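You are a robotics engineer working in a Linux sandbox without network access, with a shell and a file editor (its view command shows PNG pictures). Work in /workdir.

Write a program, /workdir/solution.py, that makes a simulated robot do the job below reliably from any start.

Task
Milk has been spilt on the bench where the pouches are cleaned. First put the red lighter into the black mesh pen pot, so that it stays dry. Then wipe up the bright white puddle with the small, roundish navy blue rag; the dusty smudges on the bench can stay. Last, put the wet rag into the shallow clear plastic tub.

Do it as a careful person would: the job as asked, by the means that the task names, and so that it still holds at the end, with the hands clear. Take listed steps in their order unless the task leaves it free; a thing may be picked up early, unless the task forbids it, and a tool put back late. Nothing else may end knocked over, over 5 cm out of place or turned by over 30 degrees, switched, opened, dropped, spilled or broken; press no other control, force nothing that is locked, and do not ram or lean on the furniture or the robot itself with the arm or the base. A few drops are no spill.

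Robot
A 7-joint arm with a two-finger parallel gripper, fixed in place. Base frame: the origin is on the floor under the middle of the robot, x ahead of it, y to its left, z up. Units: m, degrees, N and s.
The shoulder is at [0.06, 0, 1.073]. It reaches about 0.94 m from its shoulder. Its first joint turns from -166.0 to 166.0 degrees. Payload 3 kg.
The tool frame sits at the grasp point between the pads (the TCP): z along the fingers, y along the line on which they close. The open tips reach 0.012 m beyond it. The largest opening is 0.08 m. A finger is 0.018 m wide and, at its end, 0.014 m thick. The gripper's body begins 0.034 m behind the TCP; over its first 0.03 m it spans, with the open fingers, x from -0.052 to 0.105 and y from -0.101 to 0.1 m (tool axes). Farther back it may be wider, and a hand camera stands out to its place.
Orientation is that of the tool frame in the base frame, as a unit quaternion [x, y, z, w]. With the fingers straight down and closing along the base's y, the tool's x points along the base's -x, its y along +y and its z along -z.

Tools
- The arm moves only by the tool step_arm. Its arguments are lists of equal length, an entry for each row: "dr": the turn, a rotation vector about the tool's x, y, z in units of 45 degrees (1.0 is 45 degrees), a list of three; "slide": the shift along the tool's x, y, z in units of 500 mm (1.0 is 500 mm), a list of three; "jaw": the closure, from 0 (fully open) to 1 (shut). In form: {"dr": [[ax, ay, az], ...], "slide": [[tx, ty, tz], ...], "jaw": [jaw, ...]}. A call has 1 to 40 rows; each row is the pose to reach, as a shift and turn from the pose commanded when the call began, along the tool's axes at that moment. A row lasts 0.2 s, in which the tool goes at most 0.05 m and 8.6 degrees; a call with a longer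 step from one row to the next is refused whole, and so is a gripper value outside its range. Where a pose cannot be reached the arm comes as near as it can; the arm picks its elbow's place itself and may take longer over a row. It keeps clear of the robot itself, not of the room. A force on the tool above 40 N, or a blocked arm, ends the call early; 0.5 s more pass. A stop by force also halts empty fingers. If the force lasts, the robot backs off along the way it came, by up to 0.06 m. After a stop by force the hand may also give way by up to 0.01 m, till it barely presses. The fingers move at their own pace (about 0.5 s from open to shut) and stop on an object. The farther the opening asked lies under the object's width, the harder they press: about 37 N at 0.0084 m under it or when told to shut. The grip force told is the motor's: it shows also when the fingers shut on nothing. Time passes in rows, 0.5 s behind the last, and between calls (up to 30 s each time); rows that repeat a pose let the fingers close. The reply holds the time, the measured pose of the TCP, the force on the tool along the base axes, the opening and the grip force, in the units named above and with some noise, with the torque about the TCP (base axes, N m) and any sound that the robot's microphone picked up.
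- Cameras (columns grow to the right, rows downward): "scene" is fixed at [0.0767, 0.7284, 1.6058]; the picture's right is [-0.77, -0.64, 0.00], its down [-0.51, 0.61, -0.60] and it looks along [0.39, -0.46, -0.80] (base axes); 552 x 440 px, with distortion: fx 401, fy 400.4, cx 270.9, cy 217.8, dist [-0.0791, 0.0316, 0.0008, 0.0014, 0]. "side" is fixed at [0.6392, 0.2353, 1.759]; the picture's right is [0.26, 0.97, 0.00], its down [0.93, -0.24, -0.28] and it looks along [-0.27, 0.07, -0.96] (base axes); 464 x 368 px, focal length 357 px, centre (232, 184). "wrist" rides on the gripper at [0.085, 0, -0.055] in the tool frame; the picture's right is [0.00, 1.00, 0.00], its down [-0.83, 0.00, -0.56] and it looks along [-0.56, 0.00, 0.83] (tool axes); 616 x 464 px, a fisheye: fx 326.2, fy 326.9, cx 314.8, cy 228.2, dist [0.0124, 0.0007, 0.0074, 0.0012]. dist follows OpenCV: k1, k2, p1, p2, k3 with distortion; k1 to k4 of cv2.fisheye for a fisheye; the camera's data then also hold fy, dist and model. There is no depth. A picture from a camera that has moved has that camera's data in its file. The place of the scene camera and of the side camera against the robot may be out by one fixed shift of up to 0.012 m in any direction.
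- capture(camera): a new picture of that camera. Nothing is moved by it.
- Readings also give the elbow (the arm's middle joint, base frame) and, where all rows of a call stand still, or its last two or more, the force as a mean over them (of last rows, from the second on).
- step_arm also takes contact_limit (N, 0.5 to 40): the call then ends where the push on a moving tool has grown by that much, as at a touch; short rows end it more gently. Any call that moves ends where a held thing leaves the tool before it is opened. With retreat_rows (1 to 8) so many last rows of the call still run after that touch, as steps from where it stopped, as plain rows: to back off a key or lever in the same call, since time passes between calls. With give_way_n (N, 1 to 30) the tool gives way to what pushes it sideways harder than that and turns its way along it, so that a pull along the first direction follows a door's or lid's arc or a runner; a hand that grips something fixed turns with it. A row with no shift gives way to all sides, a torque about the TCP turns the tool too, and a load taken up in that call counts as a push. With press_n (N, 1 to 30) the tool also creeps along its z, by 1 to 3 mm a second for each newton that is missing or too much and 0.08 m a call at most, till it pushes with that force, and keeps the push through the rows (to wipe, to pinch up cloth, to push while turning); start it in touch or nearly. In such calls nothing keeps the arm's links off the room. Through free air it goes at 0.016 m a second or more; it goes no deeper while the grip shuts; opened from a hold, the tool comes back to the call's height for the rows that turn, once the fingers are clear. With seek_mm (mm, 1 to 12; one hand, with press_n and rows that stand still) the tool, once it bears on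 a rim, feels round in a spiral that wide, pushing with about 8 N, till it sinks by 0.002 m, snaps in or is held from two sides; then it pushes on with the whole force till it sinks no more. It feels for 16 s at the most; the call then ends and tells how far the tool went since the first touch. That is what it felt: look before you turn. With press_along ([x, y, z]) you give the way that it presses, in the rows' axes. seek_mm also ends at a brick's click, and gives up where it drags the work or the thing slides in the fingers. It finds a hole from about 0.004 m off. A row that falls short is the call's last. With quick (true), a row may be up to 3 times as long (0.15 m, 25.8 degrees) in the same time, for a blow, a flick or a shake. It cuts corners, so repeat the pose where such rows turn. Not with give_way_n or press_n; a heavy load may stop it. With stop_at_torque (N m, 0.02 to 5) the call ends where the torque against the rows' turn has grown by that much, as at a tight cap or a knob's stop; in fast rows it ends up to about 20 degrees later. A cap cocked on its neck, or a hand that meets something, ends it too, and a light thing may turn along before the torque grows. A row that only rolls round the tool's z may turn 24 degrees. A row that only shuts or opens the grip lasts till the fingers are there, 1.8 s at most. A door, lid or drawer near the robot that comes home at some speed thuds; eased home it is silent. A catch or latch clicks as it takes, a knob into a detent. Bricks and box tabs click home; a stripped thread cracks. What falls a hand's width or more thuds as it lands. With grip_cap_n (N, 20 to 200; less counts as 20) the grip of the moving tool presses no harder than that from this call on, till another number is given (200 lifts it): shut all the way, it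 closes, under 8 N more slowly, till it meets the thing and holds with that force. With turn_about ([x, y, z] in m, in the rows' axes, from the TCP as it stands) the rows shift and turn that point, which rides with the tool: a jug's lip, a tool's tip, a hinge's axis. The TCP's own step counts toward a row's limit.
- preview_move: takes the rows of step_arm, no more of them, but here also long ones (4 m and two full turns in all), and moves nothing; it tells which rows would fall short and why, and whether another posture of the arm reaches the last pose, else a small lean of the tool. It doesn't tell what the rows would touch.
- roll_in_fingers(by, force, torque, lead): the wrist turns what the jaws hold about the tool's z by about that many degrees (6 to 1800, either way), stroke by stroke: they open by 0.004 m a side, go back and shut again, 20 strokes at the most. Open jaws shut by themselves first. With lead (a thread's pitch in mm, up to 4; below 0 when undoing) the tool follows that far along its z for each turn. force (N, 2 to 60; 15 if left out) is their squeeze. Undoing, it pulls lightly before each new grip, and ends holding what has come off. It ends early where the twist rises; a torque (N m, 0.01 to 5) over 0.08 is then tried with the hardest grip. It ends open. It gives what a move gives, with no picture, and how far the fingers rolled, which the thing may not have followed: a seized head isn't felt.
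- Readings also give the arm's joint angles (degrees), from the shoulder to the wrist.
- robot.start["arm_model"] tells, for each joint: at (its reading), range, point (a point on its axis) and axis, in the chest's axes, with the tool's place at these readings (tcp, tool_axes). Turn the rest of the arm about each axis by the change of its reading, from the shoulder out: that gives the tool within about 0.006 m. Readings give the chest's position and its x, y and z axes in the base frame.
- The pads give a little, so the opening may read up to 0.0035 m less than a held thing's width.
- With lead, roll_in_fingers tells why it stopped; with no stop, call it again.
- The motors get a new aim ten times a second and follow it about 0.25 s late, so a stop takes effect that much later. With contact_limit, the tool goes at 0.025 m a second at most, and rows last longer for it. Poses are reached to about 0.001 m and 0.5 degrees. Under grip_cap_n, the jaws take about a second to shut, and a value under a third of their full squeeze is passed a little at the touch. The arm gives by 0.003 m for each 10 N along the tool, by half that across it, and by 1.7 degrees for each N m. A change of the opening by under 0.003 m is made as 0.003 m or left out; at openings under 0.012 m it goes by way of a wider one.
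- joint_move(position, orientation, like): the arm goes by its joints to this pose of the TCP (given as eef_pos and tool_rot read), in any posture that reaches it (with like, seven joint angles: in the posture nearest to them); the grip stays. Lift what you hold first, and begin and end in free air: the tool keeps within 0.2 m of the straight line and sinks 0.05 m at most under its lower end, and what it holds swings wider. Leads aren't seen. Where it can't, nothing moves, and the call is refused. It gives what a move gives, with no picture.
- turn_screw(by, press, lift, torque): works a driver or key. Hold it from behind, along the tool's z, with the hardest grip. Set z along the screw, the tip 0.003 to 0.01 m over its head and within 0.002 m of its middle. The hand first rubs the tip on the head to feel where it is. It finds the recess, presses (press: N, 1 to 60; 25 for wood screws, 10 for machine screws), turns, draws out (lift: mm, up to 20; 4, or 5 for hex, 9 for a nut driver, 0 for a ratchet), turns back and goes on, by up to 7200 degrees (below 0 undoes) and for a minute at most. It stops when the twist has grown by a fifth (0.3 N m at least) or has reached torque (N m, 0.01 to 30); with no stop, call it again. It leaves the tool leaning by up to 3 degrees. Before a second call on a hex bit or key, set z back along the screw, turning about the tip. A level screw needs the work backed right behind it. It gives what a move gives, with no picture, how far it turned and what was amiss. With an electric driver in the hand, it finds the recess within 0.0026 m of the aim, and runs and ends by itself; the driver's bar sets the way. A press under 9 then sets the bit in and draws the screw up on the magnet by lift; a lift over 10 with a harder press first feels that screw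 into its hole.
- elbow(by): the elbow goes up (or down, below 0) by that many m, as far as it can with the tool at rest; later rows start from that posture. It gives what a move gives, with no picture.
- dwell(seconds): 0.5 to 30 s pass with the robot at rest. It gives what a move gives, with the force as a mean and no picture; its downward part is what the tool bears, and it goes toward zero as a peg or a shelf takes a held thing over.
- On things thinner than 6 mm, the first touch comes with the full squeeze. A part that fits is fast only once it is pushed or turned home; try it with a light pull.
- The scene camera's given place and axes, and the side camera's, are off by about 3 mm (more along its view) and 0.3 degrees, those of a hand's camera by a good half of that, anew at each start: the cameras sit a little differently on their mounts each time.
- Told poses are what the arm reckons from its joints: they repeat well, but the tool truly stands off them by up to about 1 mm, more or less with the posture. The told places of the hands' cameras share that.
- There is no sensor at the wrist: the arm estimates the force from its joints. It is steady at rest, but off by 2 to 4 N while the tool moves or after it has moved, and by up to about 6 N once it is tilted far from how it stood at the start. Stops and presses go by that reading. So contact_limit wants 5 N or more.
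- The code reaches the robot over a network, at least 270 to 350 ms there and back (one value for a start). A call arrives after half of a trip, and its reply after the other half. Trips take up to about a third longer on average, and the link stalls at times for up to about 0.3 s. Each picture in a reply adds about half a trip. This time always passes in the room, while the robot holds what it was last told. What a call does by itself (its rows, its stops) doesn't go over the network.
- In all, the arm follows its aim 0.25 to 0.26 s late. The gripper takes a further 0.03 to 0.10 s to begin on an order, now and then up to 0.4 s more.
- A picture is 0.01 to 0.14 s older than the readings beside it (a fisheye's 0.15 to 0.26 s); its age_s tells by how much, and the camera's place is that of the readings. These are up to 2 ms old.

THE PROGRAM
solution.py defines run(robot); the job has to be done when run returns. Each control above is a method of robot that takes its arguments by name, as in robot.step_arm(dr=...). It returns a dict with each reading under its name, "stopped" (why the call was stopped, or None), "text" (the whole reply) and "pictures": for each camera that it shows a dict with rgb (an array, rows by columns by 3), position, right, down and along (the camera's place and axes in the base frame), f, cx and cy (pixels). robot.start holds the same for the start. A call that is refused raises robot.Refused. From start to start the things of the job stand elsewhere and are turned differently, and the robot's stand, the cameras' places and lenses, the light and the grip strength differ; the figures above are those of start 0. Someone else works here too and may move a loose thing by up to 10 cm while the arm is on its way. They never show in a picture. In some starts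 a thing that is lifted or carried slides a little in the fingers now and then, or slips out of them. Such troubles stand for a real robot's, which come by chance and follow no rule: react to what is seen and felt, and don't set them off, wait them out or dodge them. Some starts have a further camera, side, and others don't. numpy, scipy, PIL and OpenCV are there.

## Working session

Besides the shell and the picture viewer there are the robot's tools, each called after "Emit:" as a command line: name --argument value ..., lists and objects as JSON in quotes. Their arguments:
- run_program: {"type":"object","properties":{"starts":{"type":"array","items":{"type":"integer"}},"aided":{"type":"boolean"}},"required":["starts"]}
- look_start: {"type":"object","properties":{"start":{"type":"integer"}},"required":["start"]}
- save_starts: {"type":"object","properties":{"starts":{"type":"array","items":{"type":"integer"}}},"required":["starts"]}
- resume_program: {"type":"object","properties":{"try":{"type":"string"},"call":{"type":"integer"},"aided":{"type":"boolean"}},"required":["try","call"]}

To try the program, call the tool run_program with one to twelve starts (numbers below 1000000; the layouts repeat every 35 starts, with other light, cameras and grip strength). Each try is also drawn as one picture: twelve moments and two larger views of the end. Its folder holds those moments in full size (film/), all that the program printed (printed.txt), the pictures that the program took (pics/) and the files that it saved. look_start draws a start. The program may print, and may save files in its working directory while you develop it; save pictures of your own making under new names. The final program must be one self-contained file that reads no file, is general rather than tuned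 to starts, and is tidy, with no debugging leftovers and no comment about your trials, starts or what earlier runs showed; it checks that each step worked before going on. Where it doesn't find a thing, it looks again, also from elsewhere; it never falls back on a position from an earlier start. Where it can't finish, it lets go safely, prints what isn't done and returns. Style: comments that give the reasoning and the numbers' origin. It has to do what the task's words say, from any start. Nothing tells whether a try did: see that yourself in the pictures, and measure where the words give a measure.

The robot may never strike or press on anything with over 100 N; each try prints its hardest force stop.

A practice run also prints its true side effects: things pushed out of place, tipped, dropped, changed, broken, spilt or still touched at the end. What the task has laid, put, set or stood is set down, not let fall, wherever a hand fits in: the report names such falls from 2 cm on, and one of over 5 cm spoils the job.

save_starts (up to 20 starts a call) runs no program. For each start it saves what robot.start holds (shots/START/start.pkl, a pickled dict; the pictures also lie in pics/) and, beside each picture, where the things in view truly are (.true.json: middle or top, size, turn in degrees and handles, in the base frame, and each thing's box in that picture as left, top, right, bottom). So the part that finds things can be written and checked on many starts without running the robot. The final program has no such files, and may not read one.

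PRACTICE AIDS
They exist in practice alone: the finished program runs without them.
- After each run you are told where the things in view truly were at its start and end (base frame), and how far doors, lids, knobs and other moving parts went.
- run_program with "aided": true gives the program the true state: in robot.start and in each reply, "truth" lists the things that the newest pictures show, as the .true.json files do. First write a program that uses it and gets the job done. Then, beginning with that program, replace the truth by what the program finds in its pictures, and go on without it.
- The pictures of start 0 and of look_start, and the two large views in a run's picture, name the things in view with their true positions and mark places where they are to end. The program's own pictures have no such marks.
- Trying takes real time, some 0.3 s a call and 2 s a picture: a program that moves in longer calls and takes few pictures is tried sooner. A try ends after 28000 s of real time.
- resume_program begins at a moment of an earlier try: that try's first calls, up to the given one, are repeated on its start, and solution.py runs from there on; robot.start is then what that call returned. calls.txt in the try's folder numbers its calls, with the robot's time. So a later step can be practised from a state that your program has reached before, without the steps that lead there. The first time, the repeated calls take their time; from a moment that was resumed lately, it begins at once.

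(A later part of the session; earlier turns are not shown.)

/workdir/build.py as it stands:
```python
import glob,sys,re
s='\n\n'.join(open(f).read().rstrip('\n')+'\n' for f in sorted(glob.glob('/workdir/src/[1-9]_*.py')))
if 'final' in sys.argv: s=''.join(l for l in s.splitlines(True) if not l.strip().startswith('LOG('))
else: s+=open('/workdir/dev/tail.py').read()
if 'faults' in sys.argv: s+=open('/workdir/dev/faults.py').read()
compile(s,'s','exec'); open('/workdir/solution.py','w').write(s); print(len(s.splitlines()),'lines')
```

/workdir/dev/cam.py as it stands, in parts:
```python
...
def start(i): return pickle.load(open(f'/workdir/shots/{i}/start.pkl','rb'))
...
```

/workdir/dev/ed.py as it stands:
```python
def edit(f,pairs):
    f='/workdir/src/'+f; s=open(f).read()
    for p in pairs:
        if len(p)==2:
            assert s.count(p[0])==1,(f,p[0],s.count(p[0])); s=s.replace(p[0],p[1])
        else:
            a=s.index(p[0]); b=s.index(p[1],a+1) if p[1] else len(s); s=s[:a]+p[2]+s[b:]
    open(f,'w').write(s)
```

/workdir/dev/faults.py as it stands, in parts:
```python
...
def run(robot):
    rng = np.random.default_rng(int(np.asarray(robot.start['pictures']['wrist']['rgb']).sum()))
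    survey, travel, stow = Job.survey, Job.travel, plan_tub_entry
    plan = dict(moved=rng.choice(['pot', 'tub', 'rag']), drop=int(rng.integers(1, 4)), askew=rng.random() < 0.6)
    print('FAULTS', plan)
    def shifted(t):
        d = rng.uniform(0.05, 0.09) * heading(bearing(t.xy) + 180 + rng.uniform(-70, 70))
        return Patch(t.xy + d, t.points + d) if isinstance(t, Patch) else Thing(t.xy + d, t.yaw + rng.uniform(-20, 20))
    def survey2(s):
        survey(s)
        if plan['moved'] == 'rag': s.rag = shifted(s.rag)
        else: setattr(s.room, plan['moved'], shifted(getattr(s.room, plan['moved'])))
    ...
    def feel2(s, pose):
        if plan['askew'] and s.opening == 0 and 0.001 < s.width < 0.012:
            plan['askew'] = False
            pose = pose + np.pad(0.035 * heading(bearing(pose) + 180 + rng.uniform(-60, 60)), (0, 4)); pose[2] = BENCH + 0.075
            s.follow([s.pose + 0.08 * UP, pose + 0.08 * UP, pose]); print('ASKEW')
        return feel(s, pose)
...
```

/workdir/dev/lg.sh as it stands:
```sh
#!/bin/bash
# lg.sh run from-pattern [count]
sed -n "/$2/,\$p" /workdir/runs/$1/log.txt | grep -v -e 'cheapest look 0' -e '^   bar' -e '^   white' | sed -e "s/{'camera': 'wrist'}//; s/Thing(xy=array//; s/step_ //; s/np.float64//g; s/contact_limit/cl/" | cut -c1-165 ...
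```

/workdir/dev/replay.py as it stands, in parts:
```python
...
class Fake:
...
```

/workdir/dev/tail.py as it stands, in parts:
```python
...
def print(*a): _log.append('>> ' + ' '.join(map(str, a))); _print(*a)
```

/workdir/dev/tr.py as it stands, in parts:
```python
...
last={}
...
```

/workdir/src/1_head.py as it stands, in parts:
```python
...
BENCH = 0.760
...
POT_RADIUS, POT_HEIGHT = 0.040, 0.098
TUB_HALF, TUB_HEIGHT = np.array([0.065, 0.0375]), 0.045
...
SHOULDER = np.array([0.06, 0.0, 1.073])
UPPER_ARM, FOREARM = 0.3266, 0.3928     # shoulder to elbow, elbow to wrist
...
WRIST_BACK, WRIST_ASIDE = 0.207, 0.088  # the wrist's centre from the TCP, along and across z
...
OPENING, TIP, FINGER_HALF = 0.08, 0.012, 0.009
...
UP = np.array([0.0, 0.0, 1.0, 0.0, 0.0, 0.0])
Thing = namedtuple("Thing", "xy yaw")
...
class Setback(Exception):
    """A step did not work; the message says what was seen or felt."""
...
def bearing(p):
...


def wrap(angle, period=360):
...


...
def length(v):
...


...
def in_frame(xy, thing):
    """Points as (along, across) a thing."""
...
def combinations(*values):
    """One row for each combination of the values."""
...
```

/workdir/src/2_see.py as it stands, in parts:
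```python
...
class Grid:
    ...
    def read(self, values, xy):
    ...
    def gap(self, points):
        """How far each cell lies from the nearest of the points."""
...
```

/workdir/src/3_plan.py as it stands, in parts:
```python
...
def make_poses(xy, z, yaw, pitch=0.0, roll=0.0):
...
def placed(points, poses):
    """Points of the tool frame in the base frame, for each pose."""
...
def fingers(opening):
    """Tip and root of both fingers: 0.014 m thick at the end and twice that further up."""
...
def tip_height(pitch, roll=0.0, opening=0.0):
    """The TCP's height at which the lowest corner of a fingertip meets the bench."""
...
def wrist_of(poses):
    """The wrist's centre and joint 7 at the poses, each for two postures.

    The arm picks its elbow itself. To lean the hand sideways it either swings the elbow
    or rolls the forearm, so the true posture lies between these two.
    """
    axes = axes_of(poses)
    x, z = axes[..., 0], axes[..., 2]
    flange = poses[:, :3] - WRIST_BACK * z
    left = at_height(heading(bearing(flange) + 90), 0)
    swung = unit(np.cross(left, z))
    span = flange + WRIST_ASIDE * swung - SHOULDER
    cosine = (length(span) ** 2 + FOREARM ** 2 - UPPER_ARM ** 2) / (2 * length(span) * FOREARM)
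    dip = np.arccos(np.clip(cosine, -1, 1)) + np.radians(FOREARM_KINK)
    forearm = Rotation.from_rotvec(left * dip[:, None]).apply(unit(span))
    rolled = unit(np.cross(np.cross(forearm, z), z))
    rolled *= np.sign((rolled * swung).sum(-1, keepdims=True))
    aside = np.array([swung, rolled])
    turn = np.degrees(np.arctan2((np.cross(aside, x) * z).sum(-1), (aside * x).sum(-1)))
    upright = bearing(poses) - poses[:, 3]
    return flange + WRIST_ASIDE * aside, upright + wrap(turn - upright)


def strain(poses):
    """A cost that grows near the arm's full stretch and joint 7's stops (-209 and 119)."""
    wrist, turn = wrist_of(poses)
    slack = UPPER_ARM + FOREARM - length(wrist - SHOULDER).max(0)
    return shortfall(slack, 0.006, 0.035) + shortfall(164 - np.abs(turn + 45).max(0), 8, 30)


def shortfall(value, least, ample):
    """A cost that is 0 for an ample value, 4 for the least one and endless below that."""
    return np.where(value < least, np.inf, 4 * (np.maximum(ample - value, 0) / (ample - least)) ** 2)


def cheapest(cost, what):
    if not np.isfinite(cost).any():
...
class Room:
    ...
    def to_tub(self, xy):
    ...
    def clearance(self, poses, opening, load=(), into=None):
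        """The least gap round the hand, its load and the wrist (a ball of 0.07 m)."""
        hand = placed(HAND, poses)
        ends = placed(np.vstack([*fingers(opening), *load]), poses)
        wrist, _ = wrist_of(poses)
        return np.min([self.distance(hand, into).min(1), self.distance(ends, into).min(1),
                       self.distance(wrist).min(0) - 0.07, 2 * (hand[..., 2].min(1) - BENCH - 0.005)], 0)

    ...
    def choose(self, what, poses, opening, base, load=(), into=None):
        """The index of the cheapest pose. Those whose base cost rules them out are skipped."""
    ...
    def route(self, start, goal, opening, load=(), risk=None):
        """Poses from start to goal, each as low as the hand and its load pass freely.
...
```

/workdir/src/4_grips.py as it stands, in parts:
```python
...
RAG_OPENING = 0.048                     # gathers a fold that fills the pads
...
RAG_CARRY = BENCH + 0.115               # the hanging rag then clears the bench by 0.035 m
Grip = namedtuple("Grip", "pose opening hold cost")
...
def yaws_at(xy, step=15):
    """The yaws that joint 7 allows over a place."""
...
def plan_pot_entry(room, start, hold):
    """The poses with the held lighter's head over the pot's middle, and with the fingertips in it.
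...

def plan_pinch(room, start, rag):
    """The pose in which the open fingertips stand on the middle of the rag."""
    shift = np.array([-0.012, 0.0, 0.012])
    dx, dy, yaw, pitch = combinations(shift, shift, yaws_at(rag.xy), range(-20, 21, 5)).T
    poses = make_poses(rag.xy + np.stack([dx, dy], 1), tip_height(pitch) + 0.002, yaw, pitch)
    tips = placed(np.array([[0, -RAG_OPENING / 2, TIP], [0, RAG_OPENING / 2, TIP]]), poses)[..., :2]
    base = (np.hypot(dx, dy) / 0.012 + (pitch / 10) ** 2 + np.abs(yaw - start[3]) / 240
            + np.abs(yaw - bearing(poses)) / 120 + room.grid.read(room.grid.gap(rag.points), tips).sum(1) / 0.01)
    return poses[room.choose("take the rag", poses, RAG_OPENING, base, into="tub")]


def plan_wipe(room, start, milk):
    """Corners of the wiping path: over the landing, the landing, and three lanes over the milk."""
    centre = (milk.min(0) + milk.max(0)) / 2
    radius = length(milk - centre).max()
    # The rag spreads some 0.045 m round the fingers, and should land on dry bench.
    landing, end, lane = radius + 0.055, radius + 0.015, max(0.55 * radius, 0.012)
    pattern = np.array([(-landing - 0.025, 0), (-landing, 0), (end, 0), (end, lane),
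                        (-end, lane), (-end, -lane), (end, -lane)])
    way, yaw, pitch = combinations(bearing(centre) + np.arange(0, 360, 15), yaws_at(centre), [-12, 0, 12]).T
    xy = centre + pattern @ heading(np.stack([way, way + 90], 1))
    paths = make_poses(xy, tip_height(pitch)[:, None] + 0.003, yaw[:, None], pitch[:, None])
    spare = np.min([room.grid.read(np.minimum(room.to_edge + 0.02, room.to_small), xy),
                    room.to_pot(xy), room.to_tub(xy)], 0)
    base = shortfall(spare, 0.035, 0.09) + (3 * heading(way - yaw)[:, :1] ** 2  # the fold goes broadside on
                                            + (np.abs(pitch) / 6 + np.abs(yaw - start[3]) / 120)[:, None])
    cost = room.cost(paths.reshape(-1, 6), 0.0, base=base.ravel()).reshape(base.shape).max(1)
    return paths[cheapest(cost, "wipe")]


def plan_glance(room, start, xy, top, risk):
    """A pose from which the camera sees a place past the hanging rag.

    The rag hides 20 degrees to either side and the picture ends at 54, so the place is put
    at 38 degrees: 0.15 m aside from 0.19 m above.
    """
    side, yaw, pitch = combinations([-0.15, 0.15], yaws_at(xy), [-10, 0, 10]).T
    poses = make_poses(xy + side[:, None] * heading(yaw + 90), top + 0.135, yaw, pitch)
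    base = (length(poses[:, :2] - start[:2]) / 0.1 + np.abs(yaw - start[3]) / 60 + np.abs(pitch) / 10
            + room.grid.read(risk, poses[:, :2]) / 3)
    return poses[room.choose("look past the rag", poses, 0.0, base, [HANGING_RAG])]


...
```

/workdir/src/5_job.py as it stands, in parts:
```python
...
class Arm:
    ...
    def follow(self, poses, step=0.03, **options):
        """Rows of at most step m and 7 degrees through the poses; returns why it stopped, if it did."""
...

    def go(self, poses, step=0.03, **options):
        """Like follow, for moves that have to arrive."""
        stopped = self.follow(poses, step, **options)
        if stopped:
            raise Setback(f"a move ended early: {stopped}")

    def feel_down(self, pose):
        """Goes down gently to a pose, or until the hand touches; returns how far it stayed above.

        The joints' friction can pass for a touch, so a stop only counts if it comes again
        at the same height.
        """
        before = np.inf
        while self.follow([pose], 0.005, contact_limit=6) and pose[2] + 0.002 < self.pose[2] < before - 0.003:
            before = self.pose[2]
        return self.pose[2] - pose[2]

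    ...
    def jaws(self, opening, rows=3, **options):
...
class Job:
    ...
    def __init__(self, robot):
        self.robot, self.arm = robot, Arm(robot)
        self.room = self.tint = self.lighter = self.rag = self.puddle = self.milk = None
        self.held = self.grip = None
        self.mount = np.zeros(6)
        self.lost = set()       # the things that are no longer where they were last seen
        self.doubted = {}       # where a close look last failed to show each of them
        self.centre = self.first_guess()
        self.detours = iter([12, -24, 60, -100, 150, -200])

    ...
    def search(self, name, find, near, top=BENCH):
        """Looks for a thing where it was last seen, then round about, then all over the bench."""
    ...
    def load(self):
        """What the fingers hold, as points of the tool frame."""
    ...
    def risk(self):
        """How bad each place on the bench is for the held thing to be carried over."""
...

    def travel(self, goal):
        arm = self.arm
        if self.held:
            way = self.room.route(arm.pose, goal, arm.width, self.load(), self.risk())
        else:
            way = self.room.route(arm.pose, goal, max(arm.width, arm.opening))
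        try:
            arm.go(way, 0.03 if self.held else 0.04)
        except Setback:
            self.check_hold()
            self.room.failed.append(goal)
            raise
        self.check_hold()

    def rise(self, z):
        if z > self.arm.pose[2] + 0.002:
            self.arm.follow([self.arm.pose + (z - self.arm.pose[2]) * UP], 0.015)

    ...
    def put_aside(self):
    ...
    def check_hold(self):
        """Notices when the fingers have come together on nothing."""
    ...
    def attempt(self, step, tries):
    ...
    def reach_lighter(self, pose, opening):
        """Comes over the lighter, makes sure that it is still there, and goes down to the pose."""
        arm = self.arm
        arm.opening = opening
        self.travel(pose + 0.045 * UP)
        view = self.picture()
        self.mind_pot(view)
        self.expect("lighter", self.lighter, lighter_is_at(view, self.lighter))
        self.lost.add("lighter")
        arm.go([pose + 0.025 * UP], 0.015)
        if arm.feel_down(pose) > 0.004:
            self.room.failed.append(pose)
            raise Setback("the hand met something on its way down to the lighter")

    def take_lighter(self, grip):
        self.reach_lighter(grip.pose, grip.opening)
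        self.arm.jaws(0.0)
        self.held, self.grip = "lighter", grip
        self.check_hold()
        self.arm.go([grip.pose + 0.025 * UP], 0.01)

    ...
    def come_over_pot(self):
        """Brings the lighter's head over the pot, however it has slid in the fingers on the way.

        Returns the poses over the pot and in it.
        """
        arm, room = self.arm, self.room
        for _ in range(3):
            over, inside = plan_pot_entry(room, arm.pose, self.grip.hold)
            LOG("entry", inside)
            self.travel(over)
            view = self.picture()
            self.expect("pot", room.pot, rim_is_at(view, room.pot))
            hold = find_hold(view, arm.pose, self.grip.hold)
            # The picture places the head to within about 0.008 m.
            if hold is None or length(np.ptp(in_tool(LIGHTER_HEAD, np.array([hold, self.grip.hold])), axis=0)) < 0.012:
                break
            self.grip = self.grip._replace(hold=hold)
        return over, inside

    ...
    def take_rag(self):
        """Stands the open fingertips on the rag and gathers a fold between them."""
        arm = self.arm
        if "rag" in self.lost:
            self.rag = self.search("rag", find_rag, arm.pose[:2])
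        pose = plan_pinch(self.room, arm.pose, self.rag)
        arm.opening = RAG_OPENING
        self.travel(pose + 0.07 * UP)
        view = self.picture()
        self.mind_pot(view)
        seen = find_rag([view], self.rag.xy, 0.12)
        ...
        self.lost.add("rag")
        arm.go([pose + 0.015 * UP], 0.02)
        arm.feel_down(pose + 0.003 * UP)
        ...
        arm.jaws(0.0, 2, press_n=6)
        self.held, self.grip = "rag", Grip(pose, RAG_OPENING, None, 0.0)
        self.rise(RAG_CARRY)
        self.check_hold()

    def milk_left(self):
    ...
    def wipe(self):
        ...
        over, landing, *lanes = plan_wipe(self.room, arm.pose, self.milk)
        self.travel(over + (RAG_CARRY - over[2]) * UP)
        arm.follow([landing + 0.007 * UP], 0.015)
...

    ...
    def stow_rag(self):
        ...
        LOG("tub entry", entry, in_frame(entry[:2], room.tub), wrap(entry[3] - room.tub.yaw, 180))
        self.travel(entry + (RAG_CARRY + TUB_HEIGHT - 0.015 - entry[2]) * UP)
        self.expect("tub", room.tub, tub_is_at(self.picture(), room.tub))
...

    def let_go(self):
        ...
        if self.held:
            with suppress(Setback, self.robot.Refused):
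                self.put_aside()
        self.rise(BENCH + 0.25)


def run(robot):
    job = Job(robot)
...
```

```bash
cd /workdir/dev; cat > /tmp/e.py <<'EOF'
from ed import edit
edit('3_plan.py',[
('''    """The wrist's centre and joint 7 at the poses, each for two postures.
''','''    """The wrist's centre and joint 7 at the poses, each for two postures, and joint 6.
'''),
('''    return flange + WRIST_ASIDE * aside, upright + wrap(turn - upright)
''','''    bend = np.degrees(np.arctan2((np.cross(forearm, z) * left).sum(-1), (forearm * z).sum(-1)))
    return flange + WRIST_ASIDE * aside, upright + wrap(turn - upright), bend
'''),
('def strain(poses):','def shortfall','''def strain(poses):
    """A cost that grows near the arm's limits.

    These are its full stretch, its full fold (0.21 m from shoulder to wrist), joint 7's
    stops (-209 and 119) and joint 6's (-33).
    """
    wrist, turn, bend = wrist_of(poses)
    span = length(wrist - SHOULDER)
    return (shortfall(UPPER_ARM + FOREARM - span.max(0), 0.006, 0.035) + shortfall(span.min(0), 0.23, 0.29)
            + shortfall(164 - np.abs(turn + 45).max(0), 8, 30) + shortfall(bend + 33, 5, 25))


'''),
('        wrist, _ = wrist_of(poses)\n','        wrist = wrist_of(poses)[0]\n'),
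])
edit('4_grips.py',[
('def plan_pinch(','def plan_wipe','''def plan_pinch(room, start, rag):
    """The pose in which the open fingertips stand on the rag, as near its middle as may be."""
    shift = np.linspace(-0.036, 0.036, 7)
    dx, dy, yaw, pitch = combinations(shift, shift, yaws_at(rag.xy), range(-20, 21, 5)).T
    poses = make_poses(rag.xy + np.stack([dx, dy], 1), tip_height(pitch) + 0.002, yaw, pitch)
    tips = placed(np.array([[0, -RAG_OPENING / 2, TIP], [0, RAG_OPENING / 2, TIP]]), poses)[..., :2]
    base = ((np.hypot(dx, dy) / 0.012) ** 2 + (pitch / 10) ** 2 + np.abs(yaw - start[3]) / 240
            + np.abs(yaw - bearing(poses)) / 120 + room.grid.read(room.grid.gap(rag.points), tips).sum(1) / 0.01)
    # If the rag lies over the tub's rim, the wall must not get between or under the fingers.
    to_wall = room.to_tub(placed(np.vstack(fingers(RAG_OPENING) + fingers(0.0)), poses)[..., :2])
    base[np.maximum(to_wall.min(1), -to_wall.max(1)) < 0.003] = np.inf
    return poses[room.choose("take the rag", poses, RAG_OPENING, base, into="tub")]


'''),
('''def plan_glance(room, start, xy, top, risk):''','''def plan_glance(room, start, xy, top, risk):'''),
])
edit('5_job.py',[
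('    def go(self, poses','    def feel_down',''),
('    def travel(self, goal):','    def rise(','''    def move(self, poses, step):
        """A move that has to arrive. If it does not, poses like its goal are shunned from then on."""
        stopped = self.arm.follow(poses, step)
        self.check_hold()
        if stopped:
            self.room.failed.append(poses[-1])
            self.lost.add("pot")    # it may have been put in the way
            self.rise(BENCH + POT_HEIGHT + 0.03)
            raise Setback(f"a move ended early: {stopped}")

    def travel(self, goal):
        arm = self.arm
        if self.held:
            self.move(self.room.route(arm.pose, goal, arm.width, self.load(), self.risk()), 0.03)
        else:
            self.move(self.room.route(arm.pose, goal, max(arm.width, arm.opening)), 0.04)

'''),
('        arm.go([pose + 0.025 * UP], 0.015)','        self.move([pose + 0.025 * UP], 0.015)'),
('self.arm.go([grip.pose + 0.025 * UP], 0.01)','self.move([grip.pose + 0.025 * UP], 0.01)'),
('        arm.go([pose + 0.015 * UP], 0.02)','        self.move([pose + 0.015 * UP], 0.02)'),
('''            over, inside = plan_pot_entry(room, arm.pose, self.grip.hold)
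''','''            try:
                over, inside = plan_pot_entry(room, arm.pose, self.grip.hold)
            except Setback:
                self.put_aside()    # to be gripped anew
                raise
'''),
('''        self.held, self.grip = "rag", Grip(pose, RAG_OPENING, None, 0.0)
        self.rise(RAG_CARRY)
''','''        self.held, self.grip = "rag", Grip(pose, RAG_OPENING, None, 0.0)
        self.carry = RAG_CARRY + length(pose[:2] - self.rag.xy)     # off its middle, it hangs lower
        self.rise(self.carry)
'''),
('        self.held = self.grip = None\n','        self.held = self.grip = self.carry = None\n'),
('(RAG_CARRY - over[2])','(self.carry - over[2])'),
('''        self.rise(RAG_CARRY)
        self.check_hold()
        left =''','''        self.rise(self.carry)
        self.check_hold()
        left ='''),
('(RAG_CARRY + TUB_HEIGHT - 0.015 - entry[2])','(self.carry + TUB_HEIGHT - 0.015 - entry[2])'),
('''        if self.held:
            with suppress(Setback, self.robot.Refused):
                self.put_aside()
        self.rise(BENCH + 0.25)''','''        with suppress(Setback, self.robot.Refused):
            self.attempt(lambda: self.held and self.put_aside(), 3)
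        if self.held:
            self.arm.feel_down(self.arm.pose + (self.grip.pose[2] - self.arm.pose[2]) * UP)
            self.arm.jaws(0.04)
        self.rise(BENCH + 0.25)'''),
])
EOF
PYTHONPATH=. python /tmp/e.py; cd ..; grep -n '\.go(' src/*.py; dev/lg.sh 016_start82 ASKEW 40 | sed 's/ q\[[^]]*\]//' | grep -v route; python dev/tr.py 016_start82 68 92
```

```text
>> ASKEW
67 1 {'cl': 6} t170.3 p[0.6805, 0.2211, 0.8346] F[0.7, 0.4, 1.9] w0.003/30.2  
68 1  t171.5 p[0.6807, 0.2209, 0.8346] F[0.6, 0.3, 2.0] w0.012/0.0  
69 1  t172.8 p[0.6807, 0.2209, 0.8346] F[0.7, 0.4, 2.0] w0.0278/0.0  
70 3  t174.3 p[0.6808, 0.221, 0.8748] F[0.0, 0.0, 1.3] w0.0278/0.1  
71 13  t177.8 p[0.6917, 0.2983, 0.9303] F[-1.2, 0.2, 2.0] w0.0278/0.0  
72 1  t179.3 p[0.6917, 0.2982, 0.9304] F[-1.2, 0.3, 2.0] w0.08/0.1  
73 capture 
   tub at [0.    0.001] 0.48014453053474426
   in tub ((0.7954144620811288), (0.024755752861126246))
>> the rag does not lie within the tub; trying again
74 6  t182.3 p[0.6918, 0.2981, 0.9303] F[-0.4, 0.3, 1.7] w0.08/0.0  
75 capture 
   tub at [0.    0.001] 0.4866499900817871
   in tub ((0.7974910394265233), (0.024353829072479613))
76 7  t185.4 p[0.6837, 0.3442, 0.9297] F[0.1, -0.4, 2.1] w0.08/0.0  
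77 capture 
78 9  t188.8 p[0.6709, 0.256, 0.9296] F[-0.3, 1.0, 2.0] w0.08/0.1  
79 capture 
   cheapest take the rag 3.6092692312570747 225 1701
80 23  t195.2 p[0.6752, 0.2039, 0.8456] F[0.8, 0.8, 1.2] w0.0481/0.0  
81 capture 
   pot ([0.6542, 0.2941]), yaw=0.0) 0.13101576268672943
   rag [0.6746 0.2166] [0.6912 0.2086] [  0.6746   0.2046   0.7747 -10.5889   5.       0.    ]
82 3  t197.4 p[0.6739, 0.2046, 0.7894] F[1.2, -0.5, 2.5] w0.0481/0.0  
83 3 {'cl': 6} t199.1 p[0.6754, 0.2045, 0.7804] F[0.7, 0.1, 1.9] w0.0481/0.1 stopped in row 3: the force on the tool changed by as muc
84 1 {'cl': 6} t200.5 p[0.6753, 0.2045, 0.7806] F[1.0, 0.8, 2.1] w0.0481/0.0 stopped in row 1: the force on the tool changed by as muc
85 5 {'press_n': 6} t202.4 p[0.6755, 0.205, 0.7799] F[0.9, 0.6, 6.0] w0.0481/0.1  
86 2 {'press_n': 6} t204.8 p[0.6756, 0.2048, 0.7799] F[1.3, 1.6, 5.2] w0.0046/29.7  
87 7  t207.1 p[0.6747, 0.2049, 0.8724] F[-0.6, 0.3, -0.4] w0.0046/30.1  
   cheapest reach the tub 3.8926953077814592 173 102060
   tub entry [ 0.6974  0.2523  0.804  60.      0.      0.    ] [0. 0.] 0.0
88 17  t211.5 p[0.6977, 0.2533, 0.906] F[0.7, -0.7, 1.4] w0.0046/30.2  
89 capture 
68 step [0.6807, 0.2209, 0.8346] | rag [0.674, 0.22, 0.787]  
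82 step [0.6739, 0.2046, 0.7894] | rag [0.676, 0.221, 0.784]  
83 step [0.6754, 0.2045, 0.7804] | rag [0.677, 0.223, 0.781]  
86 step [0.6756, 0.2048, 0.7799] | rag [0.674, 0.22, 0.781]  ; tub [0.675, 0.268, 0.782] 80.0 0
87 step [0.6747, 0.2049, 0.8724] | rag [0.673, 0.22, 0.873]  ; tub [0.675, 0.269, 0.873] 80.0 2
88 step [0.6977, 0.2533, 0.906] | rag [0.682, 0.257, 0.906]  ; tub [0.638, 0.274, 0.906] 150.0 5
90 step [0.8158, 0.1597, 0.9398] | rag [0.801, 0.166, 0.94]  ; tub [0.759, 0.189, 0.94] 142.0 5
92 step [0.6801, 0.3202, 0.94] | rag [0.665, 0.323, 0.94]  ; tub [0.619, 0.337, 0.94] 154.0 5
```

```bash
cd /workdir; sed -i "s/rng.choice(\['pot', 'tub', 'rag'\])/rng.choice(['tub', 'rag'])/; s/askew=rng.random() < 0.6/askew=True/; s/np.pad(0.035 \* heading(bearing(pose) + 180 + rng.uniform(-60, 60))/np.pad(0.04 * heading(pose[3] + 90 + rng.uniform(-30, 30))/" dev/faults.py; python build.py faults
```

```text
1539 lines
```

Emit:
run_program --starts '[78,79,82,70,74,88]' --aided true

```text
start 78: the program ran to its end; ended at 224 s after 92 calls; force stops 0; side effects: none; picture: runs/017_start78/film.png
truly, at the start (base frame, m): gas lighter middle [0.357, 0.576, 0.766], turned -126.0 degrees; pen pot middle [0.588, 0.242, 0.809], turned -68.0 degrees; navy wiping rag middle [0.56, 0.578, 0.761], its own corners [[0.496, 0.542, 0.761], [0.539, 0.504, 0.761], [0.638, 0.567, 0.761], [0.559, 0.654, 0.761]], 100% lying open; clear plastic tub middle [0.752, 0.282, 0.782], turned 48.0 degrees; tailor's chalk middle [0.5, 0.5, 0.763], turned 35.0 degrees; black-lined red pouch middle [0.415, 0.759, 0.828]
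truly, at the end (base frame, m): gas lighter middle [0.588, 0.242, 0.795], turned -171.0 degrees; pen pot middle [0.588, 0.242, 0.809], turned -67.0 degrees; navy wiping rag middle [0.735, 0.319, 0.784], its own corners [[0.688, 0.277, 0.773], [0.698, 0.257, 0.796], [0.782, 0.309, 0.765], [0.763, 0.377, 0.768]], 45% lying open; clear plastic tub middle [0.752, 0.282, 0.782], turned 48.0 degrees; wooden toggle middle [0.778, 0.141, 0.762], turned -45.0 degrees; small toothbrush for seams middle [0.763, 0.1, 0.764], turned -45.0 degrees; slim red pouch middle [0.848, 0.435, 0.818]; deep teal pouch middle [0.753, 0.517, 0.87]; slim red pouch middle [0.848, 0.435, 0.779]; shallow teal pouch middle [0.791, 0.591, 0.82]; tape dispenser middle [1.057, 0.062, 0.805], turned -45.0 degrees; slim red pouch middle [0.78, 0.62, 0.778]; tailor's chalk middle [0.5, 0.5, 0.763], turned 35.0 degrees
truly, parts that move: spray trigger turns from 0 (shut) to 20 (open) degrees: -0 at the start, -0 to -0 on the way, -0 at the end; lighter key slides from 0 (shut) to 5 (open) mm: -0 at the start, -0 to -0 on the way, -0 at the end
FAULTS {'moved': np.str_('rag'), 'drop': 1, 'askew': True}
the rag is not where it was; trying again
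DROPPED at [0.365  0.5434 0.8742]
the rag is not in the fingers; trying again
ASKEW
the rag does not lie within the tub; trying again
the pot is not where it was; trying again
found no room for the hand to take the rag; trying again
found no room for the hand to take the rag; trying again
found no room for the hand to take the rag; trying again
found no room for the hand to take the rag. Not done: the rag into the tub

start 79: the program ran to its end; ended at 241 s after 92 calls; force stops 0; side effects: none; picture: runs/017_start79/film.png
truly, at the start (base frame, m): gas lighter middle [0.479, 0.542, 0.766], turned -167.0 degrees; pen pot middle [0.429, 0.4, 0.809], turned -134.0 degrees; navy wiping rag middle [0.595, 0.543, 0.761], its own corners [[0.531, 0.506, 0.761], [0.574, 0.468, 0.761], [0.673, 0.532, 0.761], [0.594, 0.618, 0.761]], 100% lying open; clear plastic tub middle [0.637, 0.38, 0.782], turned -56.0 degrees; tailor's chalk middle [0.535, 0.465, 0.763], turned 35.0 degrees; lighter key middle [0.513, 0.556, 0.766], slid to -0.0 (shut 0.0, open 0.005)
truly, at the end (base frame, m): gas lighter middle [0.419, 0.404, 0.803], turned 169.0 degrees; pen pot middle [0.429, 0.4, 0.809], turned -134.0 degrees; navy wiping rag middle [0.644, 0.382, 0.779], its own corners [[0.598, 0.377, 0.795], [0.594, 0.418, 0.765], [0.657, 0.414, 0.819], [0.674, 0.382, 0.792]], 46% lying open; clear plastic tub middle [0.637, 0.38, 0.782], turned -56.0 degrees; deep teal pouch middle [0.789, 0.481, 0.87]; tailor's chalk middle [0.535, 0.465, 0.763], turned 35.0 degrees; slim red pouch middle [0.884, 0.399, 0.818]; lighter key middle [0.434, 0.407, 0.77], slid to -0.0 (shut 0.0, open 0.005); slim red pouch middle [0.884, 0.399, 0.779]; shallow teal pouch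 middle [0.826, 0.555, 0.82]; wooden toggle middle [0.813, 0.106, 0.762], turned -45.0 degrees; slim red pouch middle [0.816, 0.584, 0.778]; small toothbrush for seams middle [0.798, 0.064, 0.764], turned -45.0 degrees; narrow teal pouch middle [0.778, 0.718, 0.81]
truly, parts that move: lighter key slides from 0 (shut) to 5 (open) mm: -0 at the start, -0 to -0 on the way, -0 at the end
FAULTS {'moved': np.str_('tub'), 'drop': 2, 'askew': True}
DROPPED at [0.457  0.5398 0.895 ]
the rag is not in the fingers; trying again
the tub is not where it was; trying again
ASKEW
done

start 82: the program ran to its end; ended at 262 s after 113 calls; force stops 0; side effects: none; picture: runs/017_start82/film.png
truly, at the start (base frame, m): gas lighter middle [0.407, 0.595, 0.766], turned -180.0 degrees; pen pot middle [0.55, 0.447, 0.809], turned 112.0 degrees; navy wiping rag middle [0.595, 0.614, 0.761], its own corners [[0.531, 0.577, 0.761], [0.574, 0.539, 0.761], [0.673, 0.602, 0.761], [0.594, 0.689, 0.761]], 100% lying open; clear plastic tub middle [0.697, 0.254, 0.782], turned 59.0 degrees; grey-lined red pouch middle [0.098, 0.886, 0.847]
truly, at the end (base frame, m): gas lighter middle [0.54, 0.445, 0.802], turned -171.0 degrees; pen pot middle [0.55, 0.447, 0.809], turned 112.0 degrees; navy wiping rag middle [0.698, 0.256, 0.772], its own corners [[0.733, 0.289, 0.765], [0.722, 0.305, 0.765], [0.687, 0.293, 0.765], [0.698, 0.204, 0.765]], 45% lying open; clear plastic tub middle [0.697, 0.254, 0.782], turned 59.0 degrees; deep teal pouch middle [0.789, 0.552, 0.87]; wooden toggle middle [0.813, 0.177, 0.762], turned -45.0 degrees; small toothbrush for seams middle [0.798, 0.135, 0.764], turned -45.0 degrees; slim red pouch middle [0.884, 0.47, 0.818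]; slim red pouch middle [0.884, 0.47, 0.779]; tailor's chalk middle [0.535, 0.535, 0.763], turned 35.0 degrees; shallow teal pouch middle [0.826, 0.626, 0.82]; slim red pouch middle [0.816, 0.655, 0.778]
truly, parts that move: lighter key slides from 0 (shut) to 5 (open) mm: -0 at the start, -0 to -0 on the way, -0 at the end; spray trigger turns from 0 (shut) to 20 (open) degrees: -0 at the start, -0 to -0 on the way, -0 at the end
FAULTS {'moved': np.str_('tub'), 'drop': 1, 'askew': True}
the lighter is not where it was; trying again
the lighter is not in the fingers; trying again
DROPPED at [0.4397 0.6267 0.8816]
the rag is not in the fingers; trying again
the tub is not where it was; trying again
ASKEW
the rag does not lie within the tub; trying again
done

start 70: the program ran to its end; ended at 273 s after 108 calls; force stops 0; side effects: none; picture: runs/017_start70/film.png
truly, at the start (base frame, m): gas lighter middle [0.366, 0.572, 0.766], turned -165.0 degrees; pen pot middle [0.479, 0.381, 0.809], turned 44.0 degrees; navy wiping rag middle [0.525, 0.543, 0.761], its own corners [[0.46, 0.506, 0.761], [0.504, 0.468, 0.761], [0.603, 0.532, 0.761], [0.524, 0.618, 0.761]], 100% lying open; clear plastic tub middle [0.66, 0.185, 0.782], turned -142.0 degrees; grey-lined red pouch middle [0.028, 0.815, 0.847]; cord end middle [0.087, 0.778, 0.762], turned 22.0 degrees; grey-lined red pouch middle [0.028, 0.83, 0.79]
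truly, at the end (base frame, m): gas lighter middle [0.47, 0.379, 0.802], turned -171.0 degrees; pen pot middle [0.479, 0.381, 0.809], turned 44.0 degrees; navy wiping rag middle [0.656, 0.186, 0.774], its own corners [[0.613, 0.187, 0.791], [0.621, 0.181, 0.776], [0.688, 0.16, 0.766], [0.673, 0.164, 0.774]], 29% lying open; clear plastic tub middle [0.661, 0.182, 0.782], turned -141.0 degrees; wooden toggle middle [0.742, 0.106, 0.762], turned -45.0 degrees; slim red pouch middle [0.813, 0.399, 0.818]; small toothbrush for seams middle [0.728, 0.064, 0.764], turned -45.0 degrees; deep teal pouch middle [0.718, 0.481, 0.87]; slim red pouch middle [0.813, 0.399, 0.779]; tape roll on its spool middle [0.998, 0.041, 0.842], turned 172.0 degrees; shallow teal pouch middle [0.755, 0.555, 0.82]; tailor's chalk middle [0.464, 0.465, 0.763], turned 35.0 degrees; slim red pouch middle [0.745, 0.584, 0.778]; tape dispenser middle [1.022, 0.026, 0.805], turned -45.0 degrees; teal plastic cup middle [1.027, -0.01, 0.831], turned -45.0 degrees
truly, parts that move: spray trigger turns from 0 (shut) to 20 (open) degrees: -0 at the start, -0 to -0 on the way, -0 at the end; lighter key slides from 0 (shut) to 5 (open) mm: -0 at the start, -0 to -0 on the way, -0 at the end
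FAULTS {'moved': np.str_('rag'), 'drop': 1, 'askew': True}
the rag is not where it was; trying again
DROPPED at [0.5002 0.5497 0.9814]
the rag is not in the fingers; trying again
ASKEW
the rag does not lie within the tub; trying again
the rag is not where it was; trying again
done

start 74: the program ran to its end; ended at 308 s after 125 calls; force stops 0; side effects: none; picture: runs/017_start74/film.png
truly, at the start (base frame, m): gas lighter middle [0.432, 0.654, 0.766], turned 79.0 degrees; pen pot middle [0.524, 0.469, 0.809], turned 136.0 degrees; navy wiping rag middle [0.56, 0.649, 0.761], its own corners [[0.495, 0.613, 0.761], [0.539, 0.575, 0.761], [0.638, 0.638, 0.761], [0.559, 0.725, 0.761]], 100% lying open; clear plastic tub middle [0.68, 0.338, 0.782], turned -110.0 degrees
truly, at the end (base frame, m): gas lighter middle [0.519, 0.48, 0.804], turned 151.0 degrees; pen pot middle [0.524, 0.469, 0.809], turned 136.0 degrees; navy wiping rag middle [0.667, 0.329, 0.775], its own corners [[0.692, 0.348, 0.765], [0.66, 0.369, 0.772], [0.629, 0.316, 0.782], [0.656, 0.339, 0.765]], 35% lying open; clear plastic tub middle [0.674, 0.34, 0.782], turned -111.0 degrees; deep teal pouch middle [0.753, 0.588, 0.87]; slim red pouch middle [0.848, 0.506, 0.818]; slim red pouch middle [0.848, 0.506, 0.779]; wooden toggle middle [0.778, 0.212, 0.762], turned -45.0 degrees; small toothbrush for seams middle [0.763, 0.171, 0.764], turned -45.0 degrees; tailor's chalk middle [0.5, 0.571, 0.763], turned 35.0 degrees; shallow teal pouch middle [0.79, 0.662, 0.82]; slim red pouch middle [0.78, 0.691, 0.778]
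truly, parts that move: lighter key slides from 0 (shut) to 5 (open) mm: -0 at the start, -0 to -0 on the way, -0 at the end; spray trigger turns from 0 (shut) to 20 (open) degrees: -0 at the start, -0 to -0 on the way, -0 at the end
FAULTS {'moved': np.str_('rag'), 'drop': 2, 'askew': True}
the rag is not where it was; trying again
DROPPED at [0.2004 0.7377 0.8839]
the rag is not in the fingers; trying again
ASKEW
the rag does not lie within the tub; trying again
the rag is not where it was; trying again
done

start 88: the program ran to its end; ended at 199 s after 80 calls; force stops 0; side effects: none; picture: runs/017_start88/film.png
truly, at the start (base frame, m): gas lighter middle [0.386, 0.516, 0.766], turned 137.0 degrees; pen pot middle [0.449, 0.398, 0.809], turned 142.0 degrees; navy wiping rag middle [0.595, 0.543, 0.761], its own corners [[0.531, 0.506, 0.761], [0.574, 0.468, 0.761], [0.673, 0.532, 0.761], [0.594, 0.618, 0.761]], 100% lying open; clear plastic tub middle [0.713, 0.322, 0.782], turned 106.0 degrees; tailor's chalk middle [0.535, 0.465, 0.763], turned 35.0 degrees
truly, at the end (base frame, m): gas lighter middle [0.448, 0.398, 0.795], turned 122.0 degrees; pen pot middle [0.449, 0.398, 0.809], turned 142.0 degrees; navy wiping rag middle [0.711, 0.329, 0.774], its own corners [[0.727, 0.265, 0.765], [0.684, 0.303, 0.765], [0.721, 0.388, 0.794], [0.674, 0.342, 0.765]], 49% lying open; clear plastic tub middle [0.713, 0.322, 0.782], turned 106.0 degrees; deep teal pouch middle [0.789, 0.481, 0.87]; slim red pouch middle [0.884, 0.399, 0.818]; tailor's chalk middle [0.535, 0.465, 0.763], turned 35.0 degrees; slim red pouch middle [0.884, 0.399, 0.779]; shallow teal pouch middle [0.826, 0.555, 0.82]; wooden toggle middle [0.813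, 0.106, 0.762], turned -45.0 degrees; slim red pouch middle [0.816, 0.584, 0.778]; small toothbrush for seams middle [0.798, 0.064, 0.764], turned -45.0 degrees; narrow teal pouch middle [0.778, 0.718, 0.81]
truly, parts that move: lighter key slides from 0 (shut) to 5 (open) mm: -0 at the start, -0 to -0 on the way, -0 at the end; spray trigger turns from 0 (shut) to 20 (open) degrees: -0 at the start, -0 to -0 on the way, -0 at the end
FAULTS {'moved': np.str_('rag'), 'drop': 2, 'askew': True}
the rag is not where it was; trying again
DROPPED at [0.4555 0.5404 0.8952]
the rag is not in the fingers; trying again
ASKEW
done
```

```bash
cd /workdir/dev; cat > t10.py <<'EOF'
from replay import *
import re
F=[];Tr=[]
for f in sorted(p for a in sys.argv[1:] for p in glob.glob(f'/workdir/runs/{a}*/rec.pkl')):
    run=f.split('/')[-2]; r=Fake(run); T={}; TT=[]
    for n,k,o in r.calls:
        if isinstance(o,dict): T=T|{x['name']:x for x in o.get('truth',[])}
        TT.append(T)
    c=0;z=0
    for l in open(f[:-7]+'log.txt'):
        if l[0].isdigit():
            c=int(l.split()[0]); m=re.search(r' p\[[^,]*,[^,]*, ([^\]]*)',l); z=float(m[1]) if m else z
        if l.startswith('   pot T') and c>15 and 'pen pot' in TT[c-1]:
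            v=[float(x) for x in re.findall(r'-?\d+\.\d*(?:e-\d+)?',l)]; d=length(np.array(v[:2])-TT[c-1]['pen pot']['centre'][:2])
            (F if d>.012 else Tr).append((round(v[-1],2),run,c,round(d*1000),z))
print(sorted(F)[::-1][:10]); print(sorted(t for t in Tr if t[4]>.88 and 'start35' not in t[1])[:10]); print(sorted(Tr,key=lambda t:-t[3])[:5])
EOF
python t10.py 014 015 016 017
```

```text
[(0.54, '015_start35', 58, 12, 1.0609), (0.34, '017_start78', 82, 163, 0.8462), (0.24, '017_start74', 107, 226, 0.8453), (0.23, '017_start74', 98, 226, 0.8456), (0.21, '017_start70', 91, 256, 0.845), (0.21, '014_start19', 31, 134, 0.8448), (0.2, '017_start70', 84, 256, 0.8448), (0.16, '017_start88', 16, 132, 0.8207), (0.16, '016_start84', 63, 171, 0.8451), (0.16, '014_start18', 16, 136, 0.822)]
[(0.54, '016_start82', 26, 2, 0.9302), (0.56, '016_start84', 26, 1, 0.9301), (0.63, '016_start82', 24, 2, 0.9292), (0.63, '016_start84', 24, 1, 0.9293), (0.65, '014_start7', 30, 3, 0.9309), (0.75, '015_start48', 29, 2, 0.9302), (0.79, '014_start11', 53, 1, 0.93), (0.79, '014_start15', 29, 2, 0.9298), (0.8, '014_start18', 29, 1, 0.9306), (0.8, '015_start36', 32, 1, 0.93)]
[(0.19, '015_start35', 44, 12, 1.0595), (0.25, '015_start35', 28, 11, 1.0601), (0.22, '015_start35', 30, 11, 1.0593), (0.31, '015_start35', 62, 11, 1.0617), (0.46, '015_start35', 76, 8, 1.0599)]
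```

```bash
cd /workdir/dev; cat hull.py | head -30; python - <<'EOF'
from replay import *
seen={}
for f in sorted(glob.glob('/workdir/runs/01[1-7]*/rec.pkl')):
    run=f.split('/')[-2]; n=int(run.split('start')[1])%35
    if n in seen: continue
    r=Fake(run); T={x['name']:x for x in r.start.get('truth',[])}
    for c in r.calls[:14]: T|={x['name']:x for x in c[2].get('truth',[])}
    rag=np.array(T['navy wiping rag']['centre'][:2]); F=Thing(rag,-45.)
    seen[n]=(rag,)+tuple(np.r_[in_frame(np.array(T[k]['centre'][:2]),F),wrap(T[k]['yaw']+45,180)] for k in('clear plastic tub','pen pot','gas lighter'))
for n in sorted(seen): print(n,*[np.round(a,2) for a in seen[n]])
for c in r.calls[:14]:
    for x in c[2].get('truth',[]):
        k=(x['name'],tuple(np.round(x['centre'],2)))
        if k not in seen and 'pouch' in x['name'] and length(np.array(x['centre'][:2])-rag)<.4: seen[k]=1; print(x['name'],in_frame(np.array(x['centre'][:2]),F),x['centre'][2],x.get('size'),x.get('yaw'), in_frame(np.array(x['corners'])[:,:2],F).round(3).tolist() if 'corners' in x else '')
EOF
```

```text
from replay import *
import os
from multiprocessing import Pool
def load(run):
    d=f'/workdir/runs/{run}/'
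    if os.path.exists(d+'rec.pkl'):
        W=views(run,False); k=list(W)[:nviews(run)]; return Fake(run).start,[W[i][0] for i in k],W[k[-1]][2]
    return survey(d+'survey.pkl')
def job(run):
    st,V,T=load(run)
    class R: start=st
    j=Job(R); j.scan=lambda:V; f=f'/tmp/found_{run}.pkl'
    if os.path.exists(f):
        pot,tub,li,rag,pud=pickle.load(open(f,'rb')); j.lighter,j.rag,j.puddle=Thing(*li),Patch(*rag),Patch(*pud); j.milk=j.puddle.points
        j.room=Room(V,j.centre,Thing(*pot),Thing(*tub),j.lighter,j.puddle)
    else:
        j.survey(); pickle.dump([tuple(x) for x in (j.room.pot,j.room.tub,j.lighter,j.rag,j.puddle)],open(f,'wb'))
    return j,V,T
def one(run):
    j,V,T=job(run); room=j.room
    if 'black-lined red pouch' in T: C=np.array(T['black-lined red pouch']['corners'])[:,:2]; a,b=C[2],C[3]
    else: a,b=j.rag.xy+[-.24,.219],j.rag.xy+[-.082,.097]
    n=np.array([.61,.79]); s=np.linspace(.06,.94,12)[:,None]; e=a+s*(b-a)
    pot=room.pot; room.pot=Thing(np.zeros(2),0)
    d=lambda off,z:room.distance(at_height(e+off*n,z))*1000
    txt=f"{run:12s} edge {d(0,.86).max():5.0f} {d(0,.86).mean():5.0f} top {d(.025,.89).max():5.0f} {d(.025,.89).mean():5.0f} | out30 hi {d(-.03,.87).min():5.0f} {d(-.03,.87).mean():5.0f} lo {d(-.03,.775).min():5.0f} {d(-.03,.775).mean():5.0f} | lighter {room.distance(at_height(j.lighter.xy,.78)[None])[0]*1000:4.0f} rag {room.distance(at_height(j.rag.xy,.80)[None])[0]*1000:4.0f} {room.distance(at_height(j.rag.xy,.87)[None])[0]*1000:4.0f} pot {room.distance(at_height(pot.xy,.86)[None])[0]*1000:4.0f}"
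    room.pot=pot
    try:
        e=plan_tub_entry(room,np.array([.3,.5,.9,30,0,0])); txt+=f" tub {LAST['cheapest'][-1][1]:.1f} {in_frame(e[:2],room.tub)} z{e[2]:.3f} {wrap(e[3]-room.tub.yaw,180):.0f} {e[4:]}"
    except Setback: txt+=' NO TUB'Traceback (most recent call last):
  File "<stdin>", line 7, in <module>
AttributeError: 'str' object has no attribute 'get'
```

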